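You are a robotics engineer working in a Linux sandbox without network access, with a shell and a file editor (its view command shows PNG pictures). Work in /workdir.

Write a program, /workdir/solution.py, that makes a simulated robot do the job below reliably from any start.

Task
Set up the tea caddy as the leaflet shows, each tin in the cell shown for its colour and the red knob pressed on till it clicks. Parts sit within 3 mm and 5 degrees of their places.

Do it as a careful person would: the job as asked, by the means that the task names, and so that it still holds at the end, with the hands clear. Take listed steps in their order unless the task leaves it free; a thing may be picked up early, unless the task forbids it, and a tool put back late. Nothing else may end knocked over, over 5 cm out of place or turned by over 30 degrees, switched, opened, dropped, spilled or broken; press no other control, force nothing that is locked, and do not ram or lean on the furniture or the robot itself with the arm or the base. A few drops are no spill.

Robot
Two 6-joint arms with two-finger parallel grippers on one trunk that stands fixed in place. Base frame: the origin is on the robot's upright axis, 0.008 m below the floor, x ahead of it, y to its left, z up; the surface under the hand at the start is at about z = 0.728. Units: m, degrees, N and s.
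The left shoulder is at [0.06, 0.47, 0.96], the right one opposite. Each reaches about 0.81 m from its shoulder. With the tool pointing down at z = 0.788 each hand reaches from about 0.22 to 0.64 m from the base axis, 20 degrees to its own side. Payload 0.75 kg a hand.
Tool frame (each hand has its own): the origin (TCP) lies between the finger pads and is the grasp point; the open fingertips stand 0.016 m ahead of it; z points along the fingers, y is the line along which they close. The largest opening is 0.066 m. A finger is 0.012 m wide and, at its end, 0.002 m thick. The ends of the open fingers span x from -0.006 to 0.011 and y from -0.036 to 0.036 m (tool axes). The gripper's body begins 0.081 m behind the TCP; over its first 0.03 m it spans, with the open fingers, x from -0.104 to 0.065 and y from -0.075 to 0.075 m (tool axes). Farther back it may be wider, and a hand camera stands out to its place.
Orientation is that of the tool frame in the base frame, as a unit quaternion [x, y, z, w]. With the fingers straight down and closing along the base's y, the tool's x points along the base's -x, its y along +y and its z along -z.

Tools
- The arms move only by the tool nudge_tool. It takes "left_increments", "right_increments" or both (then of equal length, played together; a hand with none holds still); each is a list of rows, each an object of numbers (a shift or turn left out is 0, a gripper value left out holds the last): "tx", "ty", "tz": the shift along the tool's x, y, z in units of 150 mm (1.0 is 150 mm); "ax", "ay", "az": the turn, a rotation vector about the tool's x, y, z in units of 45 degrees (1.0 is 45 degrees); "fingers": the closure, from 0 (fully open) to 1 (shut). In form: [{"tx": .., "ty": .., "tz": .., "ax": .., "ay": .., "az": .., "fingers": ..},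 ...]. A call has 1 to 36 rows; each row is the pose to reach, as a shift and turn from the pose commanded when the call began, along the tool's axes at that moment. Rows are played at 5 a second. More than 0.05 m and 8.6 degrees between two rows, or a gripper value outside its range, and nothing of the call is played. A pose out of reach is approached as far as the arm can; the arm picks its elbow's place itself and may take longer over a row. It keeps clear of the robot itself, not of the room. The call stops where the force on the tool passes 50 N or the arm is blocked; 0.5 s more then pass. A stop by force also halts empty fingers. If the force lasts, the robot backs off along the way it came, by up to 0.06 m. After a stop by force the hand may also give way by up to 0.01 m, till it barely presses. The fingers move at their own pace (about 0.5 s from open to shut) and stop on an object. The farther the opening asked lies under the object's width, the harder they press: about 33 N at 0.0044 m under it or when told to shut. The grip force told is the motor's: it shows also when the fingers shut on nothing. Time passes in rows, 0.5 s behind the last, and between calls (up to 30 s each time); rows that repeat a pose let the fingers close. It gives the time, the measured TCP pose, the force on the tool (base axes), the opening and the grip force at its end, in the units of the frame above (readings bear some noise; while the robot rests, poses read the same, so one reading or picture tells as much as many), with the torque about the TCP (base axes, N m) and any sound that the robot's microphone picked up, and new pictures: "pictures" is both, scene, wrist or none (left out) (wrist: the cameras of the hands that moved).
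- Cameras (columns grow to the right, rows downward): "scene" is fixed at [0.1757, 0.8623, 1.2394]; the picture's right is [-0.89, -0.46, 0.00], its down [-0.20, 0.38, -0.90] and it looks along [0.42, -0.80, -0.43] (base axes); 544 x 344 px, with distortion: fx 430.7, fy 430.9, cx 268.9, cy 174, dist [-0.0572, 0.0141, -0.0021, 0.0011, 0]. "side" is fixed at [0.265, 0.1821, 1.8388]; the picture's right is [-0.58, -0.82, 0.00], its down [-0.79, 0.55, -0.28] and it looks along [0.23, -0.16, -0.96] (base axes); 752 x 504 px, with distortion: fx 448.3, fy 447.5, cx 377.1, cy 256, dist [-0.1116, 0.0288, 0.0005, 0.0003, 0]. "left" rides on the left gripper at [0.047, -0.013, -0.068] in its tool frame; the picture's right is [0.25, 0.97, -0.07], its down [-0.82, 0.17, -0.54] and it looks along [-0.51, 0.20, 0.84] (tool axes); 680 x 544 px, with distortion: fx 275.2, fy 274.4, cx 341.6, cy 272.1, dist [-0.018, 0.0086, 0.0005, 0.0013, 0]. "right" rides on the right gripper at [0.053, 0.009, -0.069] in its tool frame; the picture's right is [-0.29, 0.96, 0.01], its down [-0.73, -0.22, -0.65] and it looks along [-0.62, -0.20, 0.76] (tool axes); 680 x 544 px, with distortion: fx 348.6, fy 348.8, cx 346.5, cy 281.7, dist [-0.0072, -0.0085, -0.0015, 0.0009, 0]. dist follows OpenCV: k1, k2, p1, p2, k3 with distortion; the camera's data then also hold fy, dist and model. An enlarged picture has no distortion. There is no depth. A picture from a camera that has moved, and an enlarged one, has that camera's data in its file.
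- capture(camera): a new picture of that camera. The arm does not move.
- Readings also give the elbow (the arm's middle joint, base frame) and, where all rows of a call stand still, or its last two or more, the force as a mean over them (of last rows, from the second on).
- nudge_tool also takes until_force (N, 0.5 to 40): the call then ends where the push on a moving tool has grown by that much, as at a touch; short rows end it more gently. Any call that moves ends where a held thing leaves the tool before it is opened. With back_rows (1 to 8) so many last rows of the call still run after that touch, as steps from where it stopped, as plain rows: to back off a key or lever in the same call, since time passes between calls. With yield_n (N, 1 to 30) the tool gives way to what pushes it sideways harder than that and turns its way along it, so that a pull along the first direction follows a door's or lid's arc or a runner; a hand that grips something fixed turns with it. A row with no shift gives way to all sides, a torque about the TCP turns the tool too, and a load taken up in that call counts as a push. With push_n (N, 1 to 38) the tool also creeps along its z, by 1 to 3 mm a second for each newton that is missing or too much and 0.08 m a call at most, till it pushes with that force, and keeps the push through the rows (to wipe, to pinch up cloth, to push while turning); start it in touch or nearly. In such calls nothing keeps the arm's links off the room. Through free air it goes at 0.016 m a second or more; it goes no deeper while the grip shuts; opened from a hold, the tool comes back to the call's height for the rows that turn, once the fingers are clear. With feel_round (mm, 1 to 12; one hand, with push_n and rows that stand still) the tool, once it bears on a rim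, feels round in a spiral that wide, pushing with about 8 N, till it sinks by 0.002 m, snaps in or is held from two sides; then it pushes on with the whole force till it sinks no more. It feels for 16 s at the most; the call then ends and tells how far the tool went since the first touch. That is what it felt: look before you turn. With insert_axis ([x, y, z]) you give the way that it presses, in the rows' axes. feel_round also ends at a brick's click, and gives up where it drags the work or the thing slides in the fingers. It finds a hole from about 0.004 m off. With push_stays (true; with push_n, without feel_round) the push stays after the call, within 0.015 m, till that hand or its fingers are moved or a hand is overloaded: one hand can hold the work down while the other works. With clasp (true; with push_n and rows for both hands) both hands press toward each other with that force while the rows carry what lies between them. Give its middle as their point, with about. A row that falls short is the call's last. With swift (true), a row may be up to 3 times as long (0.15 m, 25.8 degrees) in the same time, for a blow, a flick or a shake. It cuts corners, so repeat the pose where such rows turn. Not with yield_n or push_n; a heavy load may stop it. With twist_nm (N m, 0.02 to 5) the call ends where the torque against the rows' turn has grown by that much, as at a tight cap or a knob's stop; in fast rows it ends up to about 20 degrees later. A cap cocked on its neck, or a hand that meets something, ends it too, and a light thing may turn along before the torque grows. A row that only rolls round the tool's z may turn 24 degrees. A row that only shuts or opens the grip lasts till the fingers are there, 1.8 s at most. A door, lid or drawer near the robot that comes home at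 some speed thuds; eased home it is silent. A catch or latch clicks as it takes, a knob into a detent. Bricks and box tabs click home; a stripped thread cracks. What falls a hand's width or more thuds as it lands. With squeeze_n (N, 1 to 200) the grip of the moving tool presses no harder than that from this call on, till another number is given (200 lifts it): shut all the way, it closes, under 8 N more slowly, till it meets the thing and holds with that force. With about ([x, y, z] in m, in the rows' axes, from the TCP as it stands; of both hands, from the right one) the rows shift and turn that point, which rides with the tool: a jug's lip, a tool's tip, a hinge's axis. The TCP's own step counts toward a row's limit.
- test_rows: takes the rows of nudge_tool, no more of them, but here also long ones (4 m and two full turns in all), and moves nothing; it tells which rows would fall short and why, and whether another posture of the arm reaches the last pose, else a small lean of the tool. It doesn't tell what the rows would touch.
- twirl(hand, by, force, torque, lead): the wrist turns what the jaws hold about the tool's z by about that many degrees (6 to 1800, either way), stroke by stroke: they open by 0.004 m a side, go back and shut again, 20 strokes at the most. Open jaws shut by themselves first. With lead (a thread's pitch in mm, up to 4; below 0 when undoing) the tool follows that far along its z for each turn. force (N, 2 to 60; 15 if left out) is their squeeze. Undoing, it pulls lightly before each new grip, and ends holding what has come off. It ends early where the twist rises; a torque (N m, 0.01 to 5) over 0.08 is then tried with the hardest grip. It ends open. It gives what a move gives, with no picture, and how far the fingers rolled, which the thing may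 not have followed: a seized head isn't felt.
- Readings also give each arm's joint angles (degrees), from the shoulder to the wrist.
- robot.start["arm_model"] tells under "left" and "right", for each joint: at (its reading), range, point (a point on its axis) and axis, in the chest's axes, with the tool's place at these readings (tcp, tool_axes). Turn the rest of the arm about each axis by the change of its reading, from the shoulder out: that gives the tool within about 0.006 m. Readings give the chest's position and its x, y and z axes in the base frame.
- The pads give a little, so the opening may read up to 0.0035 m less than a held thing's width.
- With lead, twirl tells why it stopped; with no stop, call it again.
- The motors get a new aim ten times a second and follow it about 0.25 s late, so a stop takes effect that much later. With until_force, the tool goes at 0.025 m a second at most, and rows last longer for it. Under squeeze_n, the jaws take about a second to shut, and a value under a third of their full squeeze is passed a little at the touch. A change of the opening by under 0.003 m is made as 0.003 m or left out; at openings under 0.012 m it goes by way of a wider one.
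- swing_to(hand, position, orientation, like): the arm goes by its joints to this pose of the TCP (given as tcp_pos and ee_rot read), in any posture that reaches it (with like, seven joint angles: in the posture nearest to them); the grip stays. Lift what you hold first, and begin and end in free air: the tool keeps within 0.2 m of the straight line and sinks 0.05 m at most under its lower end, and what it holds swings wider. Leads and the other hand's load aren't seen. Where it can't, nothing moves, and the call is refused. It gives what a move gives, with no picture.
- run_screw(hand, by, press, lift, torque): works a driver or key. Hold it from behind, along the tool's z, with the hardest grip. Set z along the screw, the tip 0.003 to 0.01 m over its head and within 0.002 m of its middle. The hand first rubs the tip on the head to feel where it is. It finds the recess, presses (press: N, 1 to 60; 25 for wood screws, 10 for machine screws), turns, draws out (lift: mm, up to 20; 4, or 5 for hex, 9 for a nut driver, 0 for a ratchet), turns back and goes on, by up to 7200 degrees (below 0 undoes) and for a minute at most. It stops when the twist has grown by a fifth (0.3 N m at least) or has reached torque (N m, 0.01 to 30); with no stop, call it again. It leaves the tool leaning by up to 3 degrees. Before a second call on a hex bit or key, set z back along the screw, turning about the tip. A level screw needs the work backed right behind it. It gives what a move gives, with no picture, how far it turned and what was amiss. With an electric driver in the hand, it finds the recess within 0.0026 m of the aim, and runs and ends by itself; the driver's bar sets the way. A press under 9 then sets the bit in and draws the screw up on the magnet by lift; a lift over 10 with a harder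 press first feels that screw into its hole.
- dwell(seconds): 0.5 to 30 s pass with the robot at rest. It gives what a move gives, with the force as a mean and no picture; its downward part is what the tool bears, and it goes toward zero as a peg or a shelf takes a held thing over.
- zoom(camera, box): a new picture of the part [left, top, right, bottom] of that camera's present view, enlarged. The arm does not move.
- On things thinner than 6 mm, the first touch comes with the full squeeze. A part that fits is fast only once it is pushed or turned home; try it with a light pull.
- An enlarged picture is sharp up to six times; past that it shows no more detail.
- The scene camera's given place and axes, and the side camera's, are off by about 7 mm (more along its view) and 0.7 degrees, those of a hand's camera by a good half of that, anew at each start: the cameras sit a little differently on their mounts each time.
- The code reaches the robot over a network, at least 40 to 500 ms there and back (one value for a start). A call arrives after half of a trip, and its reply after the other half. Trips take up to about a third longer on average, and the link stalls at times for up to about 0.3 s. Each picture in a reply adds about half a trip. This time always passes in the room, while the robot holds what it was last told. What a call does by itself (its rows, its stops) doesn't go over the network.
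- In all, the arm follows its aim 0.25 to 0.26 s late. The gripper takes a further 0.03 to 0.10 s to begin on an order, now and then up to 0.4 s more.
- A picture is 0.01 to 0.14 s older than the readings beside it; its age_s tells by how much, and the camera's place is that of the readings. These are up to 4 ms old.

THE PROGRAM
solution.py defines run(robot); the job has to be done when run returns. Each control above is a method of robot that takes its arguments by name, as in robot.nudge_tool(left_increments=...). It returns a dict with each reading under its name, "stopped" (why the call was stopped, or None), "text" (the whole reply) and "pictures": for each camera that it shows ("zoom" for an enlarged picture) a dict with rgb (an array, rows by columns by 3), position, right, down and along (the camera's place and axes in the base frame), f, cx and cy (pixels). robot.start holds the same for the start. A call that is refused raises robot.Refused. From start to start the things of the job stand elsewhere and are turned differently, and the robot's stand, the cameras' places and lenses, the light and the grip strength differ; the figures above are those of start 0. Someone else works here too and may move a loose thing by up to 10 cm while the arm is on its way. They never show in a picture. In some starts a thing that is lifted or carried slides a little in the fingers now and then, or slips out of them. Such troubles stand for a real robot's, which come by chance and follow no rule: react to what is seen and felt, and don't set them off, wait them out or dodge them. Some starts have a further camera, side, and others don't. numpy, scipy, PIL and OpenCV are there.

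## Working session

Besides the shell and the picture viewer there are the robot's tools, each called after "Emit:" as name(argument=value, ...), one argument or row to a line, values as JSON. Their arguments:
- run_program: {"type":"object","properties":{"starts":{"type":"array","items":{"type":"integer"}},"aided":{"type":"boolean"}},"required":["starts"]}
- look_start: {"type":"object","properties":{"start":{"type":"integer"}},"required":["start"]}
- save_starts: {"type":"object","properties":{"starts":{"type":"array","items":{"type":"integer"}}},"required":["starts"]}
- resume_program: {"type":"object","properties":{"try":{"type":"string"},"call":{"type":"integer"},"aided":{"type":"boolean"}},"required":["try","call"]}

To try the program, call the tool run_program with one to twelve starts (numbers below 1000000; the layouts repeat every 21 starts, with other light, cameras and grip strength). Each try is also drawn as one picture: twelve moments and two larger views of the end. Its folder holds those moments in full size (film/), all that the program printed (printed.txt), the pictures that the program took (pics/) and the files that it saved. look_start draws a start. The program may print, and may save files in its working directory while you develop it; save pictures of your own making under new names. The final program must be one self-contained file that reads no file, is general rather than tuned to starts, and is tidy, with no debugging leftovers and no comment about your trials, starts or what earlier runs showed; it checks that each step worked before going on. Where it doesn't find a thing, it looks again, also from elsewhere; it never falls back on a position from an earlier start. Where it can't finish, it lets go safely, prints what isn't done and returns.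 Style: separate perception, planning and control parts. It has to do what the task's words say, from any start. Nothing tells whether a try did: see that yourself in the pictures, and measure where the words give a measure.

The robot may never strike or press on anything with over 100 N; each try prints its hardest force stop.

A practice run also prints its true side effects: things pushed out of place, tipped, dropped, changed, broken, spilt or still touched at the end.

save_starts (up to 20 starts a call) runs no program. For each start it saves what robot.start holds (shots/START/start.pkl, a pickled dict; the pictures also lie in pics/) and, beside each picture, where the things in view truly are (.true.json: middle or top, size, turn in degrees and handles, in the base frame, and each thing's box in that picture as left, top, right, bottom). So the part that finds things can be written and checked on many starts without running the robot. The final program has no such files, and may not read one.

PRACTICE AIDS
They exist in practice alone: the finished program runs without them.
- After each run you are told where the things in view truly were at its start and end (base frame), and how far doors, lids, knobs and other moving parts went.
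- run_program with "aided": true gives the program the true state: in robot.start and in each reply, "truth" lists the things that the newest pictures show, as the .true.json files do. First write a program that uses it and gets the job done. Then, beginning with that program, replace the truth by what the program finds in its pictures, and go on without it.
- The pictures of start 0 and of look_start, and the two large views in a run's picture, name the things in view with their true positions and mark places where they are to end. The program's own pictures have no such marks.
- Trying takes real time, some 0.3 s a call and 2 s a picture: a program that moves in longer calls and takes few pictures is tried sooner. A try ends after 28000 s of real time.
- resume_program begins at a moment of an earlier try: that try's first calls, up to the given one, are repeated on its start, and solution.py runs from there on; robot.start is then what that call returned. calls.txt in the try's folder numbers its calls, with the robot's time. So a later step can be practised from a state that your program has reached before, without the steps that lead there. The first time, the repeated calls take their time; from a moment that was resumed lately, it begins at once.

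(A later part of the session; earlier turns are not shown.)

```bash
cd /workdir && cat src/d_kinematics.py src/e_vision.py
```

```text
# =============================================================================
# The arms as the program knows them
# =============================================================================

UPPER_ARM, FOREARM, HAND, CRANK = 0.30585, 0.3, 0.1997, 0.196
REACH = 0.596
MOVING_JOINTS = [0, 1, 3, 4, 5, 6]


class Chain:
    """One arm's kinematics, with the errors of its readings and the mount of its camera."""

    def __init__(self, name, start):
        model = start["arm_model"][name]
        self.name, self.side = name, 1 if name == "left" else -1
        self.shoulder = np.add(start["chest position"], model["point"][1])
        self.signs = np.where([1, 0, 0, 1, 0, 1], np.sign(model["axis"][0][2]), 1)
        self.limits = np.array(model["range"])[MOVING_JOINTS] * DEG
        self.limits[4, 0] = 12 * DEG   # a straight wrist would make the forearm spin
        self.offsets, self.sag = np.zeros(6), np.zeros(6)
        self.mount = inverse(self.forward(self.read(start))) @ camera_pose(start["pictures"][name])
        self.palm = palm_shape(self.mount[:3, 3])

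    def frames(self, q):
        """The poses of upper arm, forearm and tool."""
        waist = turn(Z * q[0])
        upper = pose(waist @ turn(Y * (q[1] + CRANK)), self.shoulder)
        fore = pose(waist @ turn(Y * (q[1] + q[2])), apply(upper, Z * UPPER_ARM))
        R = fore[:3, :3] @ turn(Z * q[3]) @ turn(Y * q[4]) @ turn(Z * q[5])
        return upper, fore, pose(R, apply(fore, Z * FOREARM) + HAND * R[:, 2])

    def forward(self, q):
        return self.frames(q)[2]

    def jacobian(self, q, point=(0, 0, 0)):
        """Shift of a point of the tool, and the tool's turn, per turn of each joint."""
        upper, fore, tool = self.frames(q)
        axes = np.array([Z, upper[:3, 1], fore[:3, 1], fore[:3, 2], fore[:3, :3] @ turn(Z * q[3]) @ Y, tool[:3, 2]])
        pivots = np.array([self.shoulder] * 2 + [fore[:3, 3]] * 2 + [apply(fore, Z * FOREARM)] * 2)
        return np.vstack([np.cross(axes, apply(tool, point) - pivots).T, axes.T])

    def wrist(self, T):
        return T[:3, 3] - HAND * T[:3, 2] - self.shoulder

    def solve(self, T):
        w = self.wrist(T)
        bend = np.arccos(np.clip((w @ w - UPPER_ARM ** 2 - FOREARM ** 2) / (2 * UPPER_ARM * FOREARM), -1, 1))
        lean = np.arctan2(norm(w[:2]), w[2]) - np.arctan2(FOREARM * np.sin(bend), UPPER_ARM + FOREARM * np.cos(bend))
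        waist = np.arctan2(w[1], w[0])
        M = (turn(Z * waist) @ turn(Y * (lean + bend))).T @ T[:3, :3]
        return np.array([waist, lean - CRANK, bend + CRANK, np.arctan2(M[1, 2], M[0, 2]),
                         np.arccos(np.clip(M[2, 2], -1, 1)), np.arctan2(M[2, 1], -M[2, 0])])

    def read(self, reply):
        """The joint readings, sharpened by the finer reading of the tool's pose."""
        q = np.array(reply[self.name + "_joint angles"])[MOVING_JOINTS] * self.signs * DEG
        T = self.forward(q)
        gap = np.r_[reply[self.name + "_tcp_pos"] - T[:3, 3],
                    rotvec(Rotation.from_quat(reply[self.name + "_ee_rot"]).as_matrix() @ T[:3, :3].T)]
        J, weights = self.jacobian(q), np.repeat([200.0, 1.0], 3)
        return q + np.linalg.solve(J.T * weights @ J + np.eye(6), J.T @ (weights * gap))

    def levers(self, q):
        """The lever of the hand's weight about each joint."""
        return -self.jacobian(q, (-0.01, 0, -0.1))[2]

    def error(self, q):
        return self.offsets + self.sag * self.levers(q)

    def readings_for(self, T):
        """The joint readings at which the tool truly stands at T."""
        q = self.solve(T)
        return q - self.error(q - self.offsets)

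    def strain(self, T):
        """0 for an easy posture, 1 where the arm's range ends."""
        reach = norm(self.wrist(T))
        if reach > REACH:
            return 1 + (reach - REACH) / 0.03
        q = self.solve(T) - self.offsets
        room = np.minimum(q - self.limits[:, 0], self.limits[:, 1] - q).min()
        return max(0, 1 + (reach - REACH) / 0.03, 1 - (room - 3 * DEG) / (12 * DEG), 1 + (0.2 - reach) / 0.04)


class Limb:
    """The bodies of an arm at one moment. trim is what a picture has added to the tool's pose."""

    def __init__(self, chain, q, width):
        self.chain, self.q, self.width, self.trim = chain, q, width, pose()
        self.tool = Body("hand", chain.palm, "grey", pose())
        self.camera = Frame(chain.mount, self.tool)
        self.fingers = [Body("finger", shape, "grey", pose(), parent=self.tool) for shape in FINGERS]
        self.links = [Body("arm", shape, "grey", pose()) for shape in LINKS]
        self.bodies = [self.tool, *self.fingers, *self.links]
        self.outer = [self.tool, *self.fingers, self.links[1]]
        self.place()

    def place(self):
        self.links[0].local, self.links[1].local, tool = self.chain.frames(self.q + self.chain.error(self.q))
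        self.tool.local, self.camera.local = tool @ self.trim, self.chain.mount
        for finger, side in zip(self.fingers, (-1, 1)):
            finger.local = shift(side * self.width / 2 * Y)


# =============================================================================
# Perception: pictures, and fitting the shapes' edges to them
# =============================================================================

def camera_pose(picture):
    u, _, v = np.linalg.svd(np.array([picture["right"], picture["down"], picture["along"]]).T)
    return pose(u @ v, picture["position"])


def chroma(rgb):
    log = np.log(np.asarray(rgb, np.float32) + 6)
    return log[..., :2] - log[..., 1:]


class View:
    """A picture, its lens and the frame of the camera that took it."""

    def __init__(self, picture, camera, masks=()):
        self.rgb, self.camera, self.masks = np.ascontiguousarray(picture["rgb"]), camera, list(masks)
        self.focal = np.array([picture["f"], picture.get("fy", picture["f"])])
        self.middle = np.array([picture["cx"], picture["cy"]]) - 0.5
        self.dist = np.array(picture.get("dist", np.zeros(5)), float)
        self.size = np.array(self.rgb.shape[1::-1])

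    def project(self, points):
        """Pixels of base-frame points; far outside the picture for points that the lens can't see."""
        q = apply(inverse(self.camera.T), points)
        x, y = np.moveaxis(q[..., :2] / np.maximum(q[..., 2:], 1e-4), -1, 0)
        k1, k2, p1, p2, k3 = self.dist
        r = x * x + y * y
        bent = r < 4
        gain = 1 + bent * r * (k1 + r * (k2 + r * k3))
        return np.stack([x * gain + bent * (2 * p1 * x * y + p2 * (r + 2 * x * x)),
                         y * gain + bent * (p1 * (r + 2 * y * y) + 2 * p2 * x * y)], -1) * self.focal + self.middle

    def rays(self, pixels):
        flat = ((np.asarray(pixels, float) - self.middle) / self.focal).reshape(-1, 1, 2)
        flat = cv2.undistortPoints(flat, np.eye(3), self.dist)[:, 0]
        return unit(np.c_[flat, np.ones(len(flat))]) @ self.camera.T[:3, :3].T

    def holds(self, pixels, margin=3):
        return np.all((pixels > margin) & (pixels < self.size - 1 - margin), axis=-1)

    def colours(self, pixels):
        """The picture's colours at an array of pixels with two leading axes."""
        return cv2.remap(self.rgb, pixels.astype(np.float32), None, cv2.INTER_LINEAR, borderMode=cv2.BORDER_REPLICATE)


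def first_hits(eye, points, bodies):
    """For rays from eye through points: share of the way to the first body met, and that body's index."""
    nearest, index = np.full(len(points), np.inf), np.full(len(points), -1)
    directions = unit(points - eye)
    for k, body in enumerate(bodies):
        to_centre = body.outside(body.shape.centre) - eye
        near = np.flatnonzero(to_centre @ to_centre - np.maximum(directions @ to_centre, 0) ** 2
                              < (body.shape.radius * body.scale) ** 2)
        if len(near):
            local_eye = body.inside(eye)
            t = body.shape.hit(local_eye, body.inside(points[near]) - local_eye)
            closer = t < nearest[near]
            nearest[near[closer]], index[near[closer]] = t[closer], k
    return nearest, index


class Edges:
    """The edge samples of one body that one view should show, and the colour step expected at each."""

    def __init__(self, view, body, scene):
        self.view, self.body = view, body
        eye, R = view.camera.p, body.T[:3, :3]
        samples = np.vstack([body.shape.paint, body.shape.edge_samples(body.inside(eye))])
        points, out = body.outside(samples[:, 0]), samples[:, 2] @ R.T
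        pixels = view.project(points)
        across = np.linalg.norm(np.cross(samples[:, 1] @ R.T, unit(points - eye)), axis=1)
        keep = np.flatnonzero(view.holds(pixels, 4) & (across > 0.3))
        travelled = np.cumsum(np.minimum(np.linalg.norm(np.diff(pixels[keep], axis=0, prepend=0), axis=1), 7)) // 7
        keep = keep[np.diff(travelled, prepend=-1) > 0]
        scene = list(scene) + view.masks
        keep = keep[first_hits(eye, points[keep] + 0.2 * MM * out[keep], scene)[0] > 1]
        samples, points, out = samples[keep], points[keep], out[keep]
        aside = unit(np.cross(samples[:, 1] @ R.T, points - eye))
        aside *= np.where((aside * out).sum(1) < 0, -1, 1)[:, None]
        pixel = np.linalg.norm(points - eye, axis=1, keepdims=True) / view.focal[0]
        behind = first_hits(eye, points + 2.5 * pixel * aside, scene)[1]
        behind[keep < len(body.shape.paint)] = -2
        palette = [b.colour for b in scene] + ["white", "table"]
        self.step = np.array(CHROMA[body.colour]) - np.array([CHROMA[colour] for colour in palette])[behind]
        self.darker = (body.colour in DARK_COLOURS) - np.isin(palette, DARK_COLOURS).astype(int)[behind]
        self.outline = (np.linalg.norm(self.step, axis=1) > 0.1) | (self.darker != 0)
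        self.glossy = body.shape is TIN   # its side mirrors the surroundings, so only its lid counts as outline
        if self.glossy:
            self.outline &= samples[:, 0, 2] > (TIN_HEIGHT - 2) * MM
        self.local, self.along, self.aside = samples[:, 0], samples[:, 1], aside @ R

    def __len__(self):
        return len(self.local)

    def place(self):
        """Project the samples; `pull` is how a point's movement shifts its edge in the picture."""
        view, R = self.view, self.body.T[:3, :3]
        self.points = self.body.outside(self.local)
        self.pixels = view.project(self.points)
        slopes = np.stack([view.project(self.points + 1e-5 * d) - self.pixels for d in np.eye(3)], -1) / 1e-5
        self.tangent = unit(np.einsum("nij,nj->ni", slopes, self.along @ R.T))
        self.normal = self.tangent[:, ::-1] * (1, -1)
        self.pull = np.einsum("ni,nij->nj", self.normal, slopes)
        flip = np.where((self.pull * (self.aside @ R.T)).sum(1) < 0, -1, 1)[:, None]
        self.normal, self.pull = self.normal * flip, self.pull * flip

    def candidates(self, reach, count=5):
        """Offsets (px along the normal) and weights of the likeliest picture edges near each sample."""
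        offsets = np.arange(-reach - 3, reach + 4)
        line = self.pixels[:, None] + offsets[:, None] * self.normal[:, None]
        profile = np.mean([self.view.colours(line + a * self.tangent[:, None]) for a in (-3, -1.5, 0, 1.5, 3)],
                          axis=0, dtype=np.float32)
        change = profile[:, 4:-2] - profile[:, 2:-4]
        light = change.mean(2)
        slope = np.sqrt(light ** 2 + 2 * ((change - light[..., None]) ** 2).sum(2))
        inner, outer = (profile[:, :-6] + profile[:, 1:-5]) / 2, (profile[:, 6:] + profile[:, 5:-1]) / 2
        contrast = slope / ((inner + outer).mean(2) / 2 + 25)
        expected = self.step[:, None]
        size = np.linalg.norm(expected, axis=2)
        found = chroma(inner) - chroma(outer)
        share = np.clip((found * expected).sum(2) / (size ** 2 + 1e-6), 0.7, 1.2)
        misfit = np.linalg.norm(found - share[..., None] * expected, axis=2) / (0.16 + 0.12 * size)
        rise = self.darker[:, None] * np.log((outer.max(2) + 6) / (inner.max(2) + 6))
        likeness = np.exp(-misfit ** 2 / 2) * np.where(self.darker[:, None] == 0, 1, np.clip(rise / 0.4, 0, 1))
        weight = contrast ** 2 / (contrast ** 2 + 0.1 ** 2) * np.maximum(likeness, 0.15 * self.glossy)
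        before, after = np.roll(slope, 1, 1), np.roll(slope, -1, 1)
        weight *= (slope >= before) & (slope > after) & self.view.holds(line[:, 3:-3])
        weight[:, [0, -1]] = 0
        where = offsets[3:-3] + np.clip((before - after) / (2 * np.minimum(before + after - 2 * slope, -1e-6)), -1, 1)
        best = np.argsort(-weight, axis=1)[:, :count]
        return np.take_along_axis(where, best, 1), np.take_along_axis(weight, best, 1)


class Fit:
    """Moves the loose frames until the bodies' edges lie on the edges in the views.

    sights are pairs of a view and a body. loose maps a frame to how far it may be off: six spreads (shift, turn, in its own axes)
    or a matrix whose columns are independent twists.
    """

    def __init__(self, sights, scene, loose, rounds=(1.0, 0.35, 0.08)):
        self.frames = list(loose)
        self.spreads = [np.diag(s) if np.ndim(s) == 1 else s for s in loose.values()]
        self.starts = [f.local.copy() for f in self.frames]
        self.cuts = np.cumsum([0] + [s.shape[1] for s in self.spreads])
        self.state = np.zeros(self.cuts[-1])
        self.covariance = np.eye(len(self.state))
        self.edges = []
        for width in rounds:
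            self.edges = [e for e in (Edges(v, b, scene) for v, b in sights) if len(e)]
            if self.edges:
                self._settle(width)

    def _jacobian(self, edges):
        columns = []
        for frame, spread in zip(self.frames, self.spreads):
            sign = int(edges.body.rides_on(frame)) - int(edges.view.camera.rides_on(frame))
            T = frame.T
            moment = np.cross(edges.points - T[:3, 3], edges.pull)
            columns.append(sign * np.c_[edges.pull @ T[:3, :3], moment @ T[:3, :3]] @ spread)
        return np.hstack(columns)

    def _settle(self, width):
        """Softly assign picture edges to samples, ever more narrowly, and solve for the state."""
        parts = []
        for edges in self.edges:
            edges.place()
            J = self._jacobian(edges)
            blur = np.clip(width * np.linalg.norm(J, axis=1), 1.2, 30)
            parts.append((J, blur, *edges.candidates(int(2.2 * np.percentile(blur, 80)) + 2), edges.outline))
        J, blur, offsets, weights, outline = (np.concatenate(p) for p in zip(*parts))
        start = self.state.copy()
        for narrowing in np.geomspace(1, 0.2, 10):
            sigma = np.maximum(blur * narrowing, 0.8)
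            gaps = offsets - (J @ (self.state - start))[:, None]
            belief = weights * np.exp(-0.5 * (gaps / sigma[:, None]) ** 2)
            total = belief.sum(1)
            aim = (belief * offsets).sum(1) / (total + 1e-9)
            trust = total / (total + 0.15) * np.where(outline, 1, 0.6 / sigma) / (2.5 + 0.5 * sigma ** 2)
            information = J.T @ (J * trust[:, None]) + np.eye(len(start))
            self.state = np.linalg.solve(information, J.T @ (trust * (aim + J @ start)))
        self.covariance = np.linalg.inv(information)
        gaps = offsets - (J @ (self.state - start))[:, None]
        matched = ((np.abs(gaps) < 1.6) & (weights > 0.08)).any(1)
        ends = np.cumsum([len(e) for e in self.edges])[:-1]
        for edges, part, gap in zip(self.edges, np.split(matched, ends), np.split(aim - J @ (self.state - start), ends)):
            edges.matched, edges.gap = part, gap
        self._write(self.state)

    def _write(self, state):
        for k, frame in enumerate(self.frames):
            frame.local = self.starts[k] @ twist(self.spreads[k] @ state[self.cuts[k]:self.cuts[k + 1]])

    def undo(self):
        self._write(0 * self.state)

    def redo(self):
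        self._write(self.state)

    def support(self, body=None):
        """How many outline samples found their edge, and their share in the direction where it is least."""
        edges = [e for e in self.edges if body in (None, e.body)]
        pulls = unit(np.vstack([e.pull[e.outline] for e in edges] + [np.zeros((0, 3))]))
        found = pulls[np.concatenate([e.matched[e.outline] for e in edges] + [np.zeros(0, bool)])]
        shares = np.linalg.solve(pulls.T @ pulls + 3 * np.eye(3), found.T @ found + 2.4 * np.eye(3))
        return len(found), float(np.linalg.eigvals(shares).real.min())


def spread_about(body, T, spread):
    """The body's twists for spreads that are given about another pose."""
    A = inverse(body.T) @ T
    R = A[:3, :3]
    return np.block([[R, np.cross(A[:3, 3], R.T).T], [0 * R, R]]) * spread
```

```bash
cd /workdir && cat src/f_finding.py src/g_calibration.py src/g_tracking.py
```

```text
# Brightness against the table's, as a logarithm, for the colours that have no hue.
BRIGHTNESS = {"white": (0.2, 9), "black": (-9, -0.5), "grey": (-9, -0.45)}
LYING = pose(turn(Y * np.pi / 2))


def resemblance(tones, colour):
    """How much each tone (two chroma values and the brightness) looks like the colour, from 0 to 1."""
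    hue = np.array(CHROMA[colour], np.float32)
    share = np.clip(tones[..., :2] @ hue / (hue @ hue + 1e-6), 0.6, 1.2)
    misfit = ((tones[..., :2] - share[..., None] * hue) ** 2).sum(-1) / (0.07 + 0.16 * norm(hue)) ** 2
    misfit += ((tones[..., 2] - np.clip(tones[..., 2], *BRIGHTNESS.get(colour, (-1.2, 9)))) / 0.1) ** 2
    return np.exp(-misfit / 2)


def pixel_grid(view, step):
    return np.stack(np.meshgrid(*(np.arange(0, n, step) + (step - 1) / 2 for n in view.size)), -1)


def tones_of(view, world):
    """The picture's chroma and brightness, balanced on the table top."""
    rgb = cv2.GaussianBlur(view.rgb, (3, 3), 0)
    tones = np.dstack([chroma(rgb), np.log(rgb.max(2) + np.float32(6))])
    pixels, eye = pixel_grid(view, 12).reshape(-1, 2), view.camera.p
    rays = view.rays(pixels)
    spots = eye + rays * (eye[2] - world.table) / np.maximum(-rays[:, 2:], 1e-3)
    bare = (np.abs(spots[:, :2] - (0.48, 0)) < (0.25, 0.55)).all(1) & (first_hits(eye, spots, world.known + view.masks)[1] < 0)
    columns, rows = pixels[bare if bare.sum() > 30 else ...].astype(int).T
    return tones - np.median(tones[rows, columns], axis=0) + np.float32([*CHROMA["table"], 0])


def probes_of(body, stance, count=48):
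    """Points in the body's upper part, and points close beside it, in its own frame."""
    shape = body.shape
    placed = apply(stance, shape.vertices)
    lo, hi = placed.min(0) - (0.016, 0.016, 0), placed.max(0) + (0.016, 0.016, 0)
    lo[2] = hi[2] - (4 * MM if shape is TIN and stance[2, 2] > 0.5 else 0.7 * (hi[2] - lo[2]))
    points = np.random.default_rng(0).uniform(lo, hi, (3000, 3))
    beside = (hull_planes(placed[:, :2]) @ np.c_[points[:, :2], np.ones(len(points))].T).max(0)
    points = apply(inverse(stance), points)
    return [body.scale * points[chosen][:count] for chosen in (shape.distance(points) < 0, np.abs(beside - 0.01) < 0.005)]


class Search:
    """Finds things on the table: the views vote by colour for poses, and the edges decide among the best."""

    STEP = 6 * MM

    def __init__(self, views, world, middle=(0.52, 0), reach=(0.34, 0.66)):
        self.views, self.world = views, world
        self.tones = [cv2.resize(tones_of(view, world), None, fx=1 / 4, fy=1 / 4, interpolation=cv2.INTER_AREA) for view in views]
        self.rays = [view.rays(pixel_grid(view, 4).reshape(-1, 2)) for view in views]
        self.covered = [self._paper(*seen) for seen in zip(views, self.tones, self.rays)]
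        spans = [np.arange(m - r - 0.12, m + r + 0.12, self.STEP) for m, r in zip(middle, reach)]
        self.grid = np.stack(np.meshgrid(*spans, indexing="ij"), -1)
        self.allowed = (np.abs(self.grid - middle[:2]) < reach).all(-1)
        self.levels = {}
        self.cover([world.trunk], masks=True)

    def _paper(self, view, tones, rays):
        """The white areas that are too large for a tin, with what is printed on them."""
        white = (resemblance(tones, "white") > 0.3).astype(np.uint8)
        labels = cv2.connectedComponents(white)[1]
        depth = (view.camera.p[2] - self.world.table) / np.maximum(-rays[:, 2], 0.2)
        large = np.bincount(labels.ravel(), (4 * depth / view.focal[0]) ** 2) > 0.02
        return cv2.morphologyEx(white * large[labels], cv2.MORPH_CLOSE, np.ones((13, 13))).ravel() > 0

    def cover(self, bodies, masks=False):
        """Leave out the pixels that these bodies explain."""
        for view, rays, covered in zip(self.views, self.rays, self.covered):
            covered |= first_hits(view.camera.p, view.camera.p + rays, [*bodies, *view.masks * masks])[1] >= 0

    def _cells(self, level):
        """For each view, the pixel that shows each grid point at this level (-1 for none)."""
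        if level not in self.levels:
            points = np.dstack([self.grid, np.full(self.allowed.shape, self.world.table + (level + 0.5) * self.STEP)])
            pixels = [view.project(points) for view in self.views]
            self.levels[level] = [np.where(view.holds(p), (p + 0.5) // 4 @ (1, view.size[0] // 4), -1).astype(np.int16)
                                  for view, p in zip(self.views, pixels)]
        return self.levels[level]

    def scores(self, body, stances):
        """How well the body's colour fits at each grid point; a stance is its pose over the table's origin."""
        likeness = [np.r_[resemblance(t, body.colour).ravel() * ~c, 0] for t, c in zip(self.tones, self.covered)]
        free = [np.r_[~covered, 0] for covered in self.covered]
        shares, scores = {}, np.zeros((len(stances), *self.allowed.shape), np.float32)
        for probes, weight in zip(probes_of(body, stances[0]), (1, -0.8)):
            for stance, score in zip(stances, scores):
                for x, y, z in apply(stance, probes) / self.STEP:
                    level = max(int(z), 0)
                    if level not in shares:
                        cells = self._cells(level)
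                        shares[level] = sum(a[c] for a, c in zip(likeness, cells)) / (1 + sum(a[c] for a, c in zip(free, cells)))
                    score += weight / len(probes) * np.roll(shares[level], (-round(x), -round(y)), (0, 1))
        return scores

    def peaks(self, scores, stances, count=3):
        """The poses with the highest scores, some way apart."""
        scores = np.where(self.allowed, scores, -1)
        for _ in range(count):
            k, *cell = np.unravel_index(np.argmax(scores), scores.shape)
            spot = self.grid[tuple(cell)]
            yield shift((*spot, self.world.table)) @ stances[k]
            scores[:, np.linalg.norm(self.grid - spot, axis=-1) < 30 * MM] = -1
            if scores.max() < 0.12:
                return

    def gains(self, colour):
        return [np.float32((resemblance(tones, colour) - 0.4) * ~covered.reshape(tones.shape[:2]))
                for tones, covered in zip(self.tones, self.covered)]

    def overlaps(self, bodies, gains, reach=0):
        """For each view, how well the silhouettes cover their colour when shifted, and the best shift (px)."""
        solids = [body.outside(solid) for body in bodies for solid in body.shape.solids]
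        points, ends = np.vstack(solids), np.cumsum(list(map(len, solids)))[:-1]
        for view, gain in zip(self.views, gains):
            silhouette = np.zeros(np.add(gain.shape, 2 * reach), np.float32)
            pixels = np.clip((view.project(points) + 0.5) / 4 + reach, -999, 999).astype(np.int32)
            for part in np.split(pixels, ends):
                cv2.fillConvexPoly(silhouette, cv2.convexHull(part), 1)
            scores = cv2.matchTemplate(silhouette, gain, cv2.TM_CCORR) if reach else (silhouette * gain).sum(keepdims=True)
            _, score, _, corner = cv2.minMaxLoc(scores)
            yield score, 4.0 * (reach - np.array(corner))

    def polish(self, body, T, markers):
        """Shift and turn the body on the table until the markers' silhouettes cover their colours best."""
        gains = {marker.colour: self.gains(marker.colour) for marker in markers}

        def score(T):
            body.put(T)
            return sum(score for colour in gains
                       for score, _ in self.overlaps([b for b in markers if b.colour == colour], gains[colour]))

        for step in (12 * MM, 12 * MM, 6 * MM, 3 * MM):
            for move in ((step, 0, 0, 0, 0, 0), (0, step, 0, 0, 0, 0), (0, 0, 0, 0, 0, 0.6 * step / body.shape.radius)):
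                middle = pose(turn(Z * yaw_of(T @ pose(turn(Z * np.pi / 2)))), apply(T, body.shape.centre * body.scale))
                T = max([middle @ twist(sign * np.array(move)) @ inverse(middle) @ T for sign in (0, -1, 1)], key=score)
        return T

    def merit(self, body, T, spread):
        """Fit the body, with what it carries, from this pose on; 0 unless its edges are there."""
        group = self.world.group(body)
        body.put(T)
        fit = Fit(list(itertools.product(self.views, group)), [b for b in self.world.things if not b.lost or b in group],
                  {body: spread_about(body, shift(body.outside(body.shape.centre)), spread)}, (1, 0.6, 0.3, 0.1))
        count, share = fit.support()
        return count * share * (count > 15 and share > 0.35)

    def accept(self, body):
        for b in self.world.group(body):
            b.lost = False
        self.cover(self.world.group(body))

    def locate(self, body):
        """Look for the body standing as it should and, failing that, in the other ways in which it can lie."""
        before = body.T
        for stances, spread in stances_of(body):
            scores = self.scores(body, stances) * self.allowed
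            for voted in self.peaks(scores, stances) if scores.max() > 0.1 else ():
                voted = voted if body.shape in (TIN, KNOB) else self.polish(body, voted, [body])
                middle = shift(apply(voted, body.shape.centre * body.scale))
                options = [voted] + [middle @ pose(turn(Z * np.pi)) @ inverse(middle) @ voted] * bool(voted[2, 2] < 0.5)
                merit, T = max([(self.merit(body, T, spread), body.T) for T in options], key=lambda option: option[0])
                if merit:
                    body.put(T)
                    return self.accept(body)
        body.put(before)


def stances_of(body):
    """Groups of poses in which the body can rest over the table's origin, each with the spreads of such a pose."""
    def turned(T, rise=0.0, step=5, middle=0.0, span=180):
        T = shift((rise * MM * Z - apply(T, body.shape.centre) * (1, 1, 0)) * body.scale) @ T
        return [pose(turn(Z * (middle + yaw * DEG))) @ T for yaw in range(-span, span, step)]

    level, round_, askew = spreads((5, 5, 1), (0.1, 0.1, 3)), spreads((5, 5, 1), (0.1, 0.1, 0)), spreads(6, 4)
    if body.shape is TIN:
        return [([pose()], round_), (turned(LYING, TIN_RADIUS, 15), spreads((5, 5, 1), (0.5, 0.5, 8)))]
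    if body.shape is KNOB:
        return [([pose()], round_)]
    if body.shape is ROD:
        return [(turned(LYING, rise, 4), askew) for rise in (ROD_AXIS - 3, 11)]
    if body.shape in (SHORT, LONG, CARD):
        return [(turned(pose(turn(X * np.pi / 2)), PLATE / 2), askew)]
    return [(turned(pose(), middle=yaw_of(body.T), span=90), level)]


def find_caddy(search, caddy):
    """A rough pose of the caddy, and how far each picture shows it from there, since the arms aren't calibrated yet."""
    def overlaps(T):
        caddy.put(T)
        return list(zip(*search.overlaps([caddy], gains, 12)))

    gains, stances = search.gains(caddy.colour), stances_of(caddy)[0][0]
    voted = next(search.peaks(search.scores(caddy, stances), stances))
    best = max([voted @ pose(turn(Z * yaw * DEG)) for yaw in range(-40, 41, 4)], key=lambda T: sum(overlaps(T)[0]))
    return overlaps(best)[1]


def find_rack(search, rack, plates):
    """Find the rack by its plates, and which slots hold the long divider and the card while all are there."""
    (stances, spread), before = stances_of(rack)[0], rack.T
    slots = [shift(np.array([0, k * SLOT_PITCH, SLOT_FLOOR]) * MM * rack.scale) for k in range(-2, 3)]
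    orders = [[plate.local for plate in plates]]
    if len(plates) == len(slots):
        orders = [[slots[k] for k in order] for order in itertools.permutations(range(5)) if order[0] < order[1] < order[2]]
    kinds = {plate.shape: plate for plate in plates}
    maps = {shape: search.scores(plate, [T @ slots[2] for T in stances]) for shape, plate in kinds.items()}

    def scores(order):
        return np.array([sum(np.roll(maps[plate.shape][k], -np.round((T @ slot)[:2, 3] / search.STEP).astype(int), (0, 1))
                             for plate, slot in zip(plates, order)) for k, T in enumerate(stances)])

    def merit(order):
        for plate, slot in zip(plates, order):
            plate.local = slot
        return search.merit(rack, search.polish(rack, next(search.peaks(scores(order), stances)), plates), spread)

    if merit(max(sorted(orders, key=lambda order: scores(order).max())[-2:], key=merit)):
        search.accept(rack)
    else:
        rack.put(before)


def find_lost(search, world):
    """Search for all things whose places aren't known."""
    search.cover(world.known)
    for body in world.missing:
        if body is world.rack:
            find_rack(search, body, world.group(body)[1:])
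        elif body.parent is None and body is not world.rest:
            search.locate(body)
    if world.rest.lost and not world.rod.lost:
        middle, axis = world.rod.at(0, 0, ROD_LENGTH / 2), world.rod.T[:3, 2]
        under = pose(turn(Z * np.arctan2(axis[1], axis[0])), (*middle[:2], world.table))
        search.merit(world.rest, under, spreads((8, 8, 0.5), (0.1, 0.1, 5)))
        search.accept(world.rest)


def round_spots(mask):
    """The middle of each round spot in the mask, and the matrix that maps the unit circle to its outline."""
    count, labels, stats, _ = cv2.connectedComponentsWithStats(mask.astype(np.uint8), connectivity=4)
    for k in range(1, count):
        left, top, width, height, area = stats[k]
        if 30 < area < 8000:
            pixels = np.argwhere(labels[top:top + height, left:left + width] == k)[:, ::-1] + (left, top)
            outline = 2 * np.linalg.cholesky(np.cov(pixels.T) + np.eye(2) / 12)
            if area > 0.9 * np.pi * np.linalg.det(outline):
                yield pixels.mean(0), outline


def read_leaflet(view, world):
    """The colours in the leaflet's view from above, back row first and from left to right; None if not seen."""
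    tones = tones_of(view, world)
    wood = np.maximum(resemblance(tones, "oak"), 0.25)
    spots = [spot for colour in ("red", "yellow", "green", "teal", "purple", "black")
             for spot in round_spots(resemblance(tones, colour) > wood)]
    middles = np.array([middle for middle, _ in spots])
    cells = np.array([(column, row, 1) for row in range(2) for column in range(4)])
    patch = np.array([(a, b, 0) for a in (-0.15, 0, 0.15) for b in (-0.15, 0, 0.15)])
    best, most = None, 0.3
    for (first, outline), second in itertools.product(spots, middles):
        across, ray = np.linalg.solve(outline, second - first), view.rays([first])[0]
        right = unit(view.project(view.camera.p + ray + 0.01 * np.cross(ray, Z)) - first)
        if not (2.1 < norm(across) < 3.6 and unit(second - first) @ right > 0.3):
            continue
        axes = np.array([second - first, outline @ (-across[1], across[0])])
        for cell in cells:
            lattice = np.vstack([axes, first - cell[:2] @ axes])
            gaps = np.linalg.norm(((cells @ lattice)[:, None] - middles) @ np.linalg.inv(axes), axis=2)
            near = gaps.min(1) < 0.35
            if near.sum() < 4 or np.linalg.matrix_rank(cells[near]) < 3:
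                continue
            lattice = np.linalg.lstsq(cells[near], middles[gaps.argmin(1)[near]], rcond=None)[0]
            lids = np.median(cv2.remap(tones, np.float32((cells[:, None] + patch) @ lattice), None, cv2.INTER_LINEAR), axis=1)
            lids[:, 2] -= np.median(lids[:, 2]) - 0.1
            likeness = np.array([resemblance(lids, colour) for colour in TIN_COLOURS]).T
            rows, columns = linear_sum_assignment(-likeness)
            if likeness[rows, columns].min() > most:
                best, most = tuple(TIN_COLOURS[k] for k in columns), likeness[rows, columns].min()
    return best


def spreads(shifts, turns):
    """Spreads for a fit, from mm and degrees."""
    return np.r_[np.ones(3) * shifts * MM, np.ones(3) * turns * DEG]


class Shot:
    """A hand camera's picture, with both arms as they stood."""

    def __init__(self, picture, arm, other):
        self.picture = picture
        self.limb, self.other = (Limb(a.chain, a.q, a.width) for a in (arm, other))
        self.view = View(picture, self.limb.camera, self.limb.fingers + self.other.bodies)

    def refresh(self):
        self.limb.place()
        self.other.place()


def calibrate_mount(chain, shots):
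    """Find the camera's place on the hand from the outlines of the fingers."""
    camera, sights = Frame(chain.mount), []
    for shot in shots:
        fingers = [Body(f.name, f.shape, f.colour, f.local) for f in shot.limb.fingers]
        view = View(shot.picture, camera, fingers)
        sights += [(view, finger) for finger in fingers]
    fit = Fit(sights, [], {camera: spreads((3, 3, 6), 0.25)}, rounds=(1.3, 0.8, 0.4, 0.2, 0.1))
    if fit.support()[1] < 0.4:
        raise Trouble(f"the {chain.name} camera doesn't show its fingers clearly")
    chain.mount = camera.local


class Calibration:
    """Joint errors, the parts' scale and the caddy's pose, from the cameras' poses relative to the caddy."""

    ARM_SPREADS = np.array([0.7, 0.5, 0.6, 2.5, 2.5, 3.5, 0, 0.6, 1.2, 4, 4, 0, 0.25, 0.25, 0.25]) * DEG

    def __init__(self, chains, caddy):
        self.chains, self.mounts = chains, [chain.mount for chain in chains]
        self.caddy, self.guess = caddy, caddy.T.copy()
        self.sightings, self.state = {}, np.zeros(35)

    def add(self, shot, aside=None):
        """Locate a shot's camera by the caddy's edges. aside: how far (px) the caddy appears from a rough guess."""
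        camera, limb, caddy = shot.view.camera, shot.limb, self.caddy
        spread = np.diag(spreads(6, 1.5))
        if aside is not None:
            middle = caddy.at(0, 0, RIM / 2)
            pixel = np.clip(shot.view.project(middle), 0, shot.view.size)
            camera.put(pose(turn(np.cross(*shot.view.rays([pixel + aside, pixel]))) @ camera.T[:3, :3], camera.p), limb.tool)
            spread = spread_about(camera, pose(camera.T[:3, :3], middle), spreads((7, 7, 20), 3))
        fit = Fit([(shot.view, caddy)], [caddy], {camera: spread}, rounds=(1, 0.8, 0.6, 0.3, 0.12, 0.03))
        seen = inverse(caddy.T) @ camera.T
        seen[:3, 3] /= caddy.scale
        shot.refresh()
        count, share = fit.support()
        if count > 50 and share > 0.5:
            covariance = spread @ fit.covariance @ spread.T + np.diag(spreads(0.3, 0.06) ** 2)
            whiten = np.linalg.cholesky(np.linalg.inv(covariance)).T
            self.sightings[shot] = (limb.chain, limb.q, limb.chain.levers(limb.q), seen, whiten)

    def _adopt(self, x):
        for chain, mount, values in zip(self.chains, self.mounts, x[:30].reshape(2, 15) * self.ARM_SPREADS):
            chain.offsets, chain.sag = values[:6], values[6:12]
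            chain.mount = shift(PINCH) @ pose(turn(values[12:])) @ shift(-PINCH) @ mount
        self.caddy.scale = 1 + 0.06 * x[30]
        self.caddy.put(self.guess @ twist(np.r_[0.05 * x[31:34], 0, 0, 0.2 * x[34]]))

    def _misfits(self, x):
        self._adopt(x)
        gaps = [whiten @ difference(self.caddy.T @ pose(seen[:3, :3], self.caddy.scale * seen[:3, 3]),
                                    chain.forward(q + chain.offsets + chain.sag * levers) @ chain.mount)
                for chain, q, levers, seen, whiten in self.sightings.values()]
        return np.concatenate([x] + [gap / (1 + gap @ gap / 30) ** 0.25 for gap in gaps])

    def solve(self):
        self.state = least_squares(self._misfits, self.state, ftol=1e-3, max_nfev=20).x
        self._adopt(self.state)


def calibrate_arms(chains, shots, world):
    """Find the caddy, and by it the errors of both arms."""
    for shot in shots:
        shot.refresh()
    asides = find_caddy(Search([shot.view for shot in shots], world), world.caddy)
    calibration = Calibration(chains, world.caddy)
    for rough in (True, False, False):
        for shot, aside in zip(shots, asides):
            calibration.add(shot, aside if rough else None)
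        calibration.solve()
        for shot in shots:
            shot.refresh()
    if any(sum(shot.limb.chain is chain for shot in calibration.sightings) < 3 for chain in chains):
        raise Trouble("the caddy isn't seen clearly")
    world.caddy.lost = False
    world.measure()


class Unseen(Trouble):
    """A thing isn't where it was thought to be."""

    def __init__(self, body):
        super().__init__(f"the {body.name} isn't where it was expected")
        self.body = body


class Eyes:
    """Takes pictures with the hand cameras and keeps the world's poses up to date."""

    def __init__(self, robot, world, arms):
        self.robot, self.world, self.arms = robot, world, arms

    def _other(self, arm):
        return self.arms[arm is self.arms[0]]

    def shot(self, arm):
        return Shot(self.robot.capture(camera=arm.name)["pictures"][arm.name], arm, self._other(arm))

    def views(self, arm, focus=None):
        """The arm's present view, and an enlargement around the focus points if that shows more."""
        masks = arm.fingers + self._other(arm).bodies
        views = [View(self.robot.capture(camera=arm.name)["pictures"][arm.name], arm.camera, masks)]
        if focus is not None:
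            pixels, size = views[0].project(focus), views[0].size
            half = size / 2 * max(np.max((np.ptp(pixels, axis=0) + 50) / size), 0.25)
            if half[0] < 0.33 * size[0] and views[0].holds(pixels).any():
                middle = np.clip((pixels.min(0) + pixels.max(0)) / 2, half, size - half)
                box = [int(v) for v in np.r_[middle - half, middle + half]]
                views.append(View(self.robot.zoom(camera=arm.name, box=box)["pictures"]["zoom"], arm.camera, masks))
        return views

    def fit(self, views, loose, rounds=(1.0, 0.5, 0.2, 0.06)):
        """Fit the loose bodies, and trim the poses of the hands that look."""
        bodies = list(loose)
        looking = [arm for arm in self.arms if any(view.camera is arm.camera for view in views)]
        hands = {arm.tool: spreads(1.0, 0.3) for arm in looking}
        return Fit(list(itertools.product(views, bodies)), [*self.world.known, self.world.trunk], {**loose, **hands}, rounds)

    def track(self, views, loose, optional=()):
        """Update the loose bodies from the views; all but the optional ones have to show."""
        for wider in (1, 3):
            fit = self.fit(views, {body: wider * spread for body, spread in loose.items()})
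            unseen = [body for body in loose if body not in optional and (fit.support(body)[0] < 8 or fit.support(body)[1] < 0.4)]
            if not unseen:
                break
            fit.undo()
        else:
            raise Unseen(unseen[0])
        for arm in self.arms:
            arm.adopt_trim()

    def gone(self, views, bodies, update=False):
        """Those of the bodies that these views should show, but don't."""
        missing = []
        for body in bodies:
            middle = shift(body.outside(body.shape.centre))
            turns = (0.1, 0.1, 0) if body.shape in (TIN, KNOB) else (0.1, 0.1, 2)
            fit = Fit(list(itertools.product(views, self.world.group(body))), [*self.world.known, self.world.trunk],
                      {body: spread_about(body, middle, spreads((4, 4, 0.7), turns))})
            if sum(edges.outline.sum() for edges in fit.edges) > 14 and fit.support()[1] < 0.33:
                missing.append(body)
            if not update or body in missing:
                fit.undo()
        return missing

    def find_in_hand(self, arm, views, spread):
        """Search for a part that has slid or swivelled between the pads."""
        part, before, options = arm.held, arm.held.local, []
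        for angle, drop in itertools.product(range(-60, 61, 12), (0, 10 * MM)):
            part.local = shift(PINCH - drop * arm.tool.T[2, :3]) @ pose(turn(Y * angle * DEG)) @ shift(-PINCH) @ before
            fit = self.fit(views, {part: 2 * spread})
            options.append((np.prod(fit.support()) * (fit.support()[1] > 0.4), part.local))
            fit.undo()
        part.local = max([(1, before), *options], key=lambda option: option[0])[1]
```

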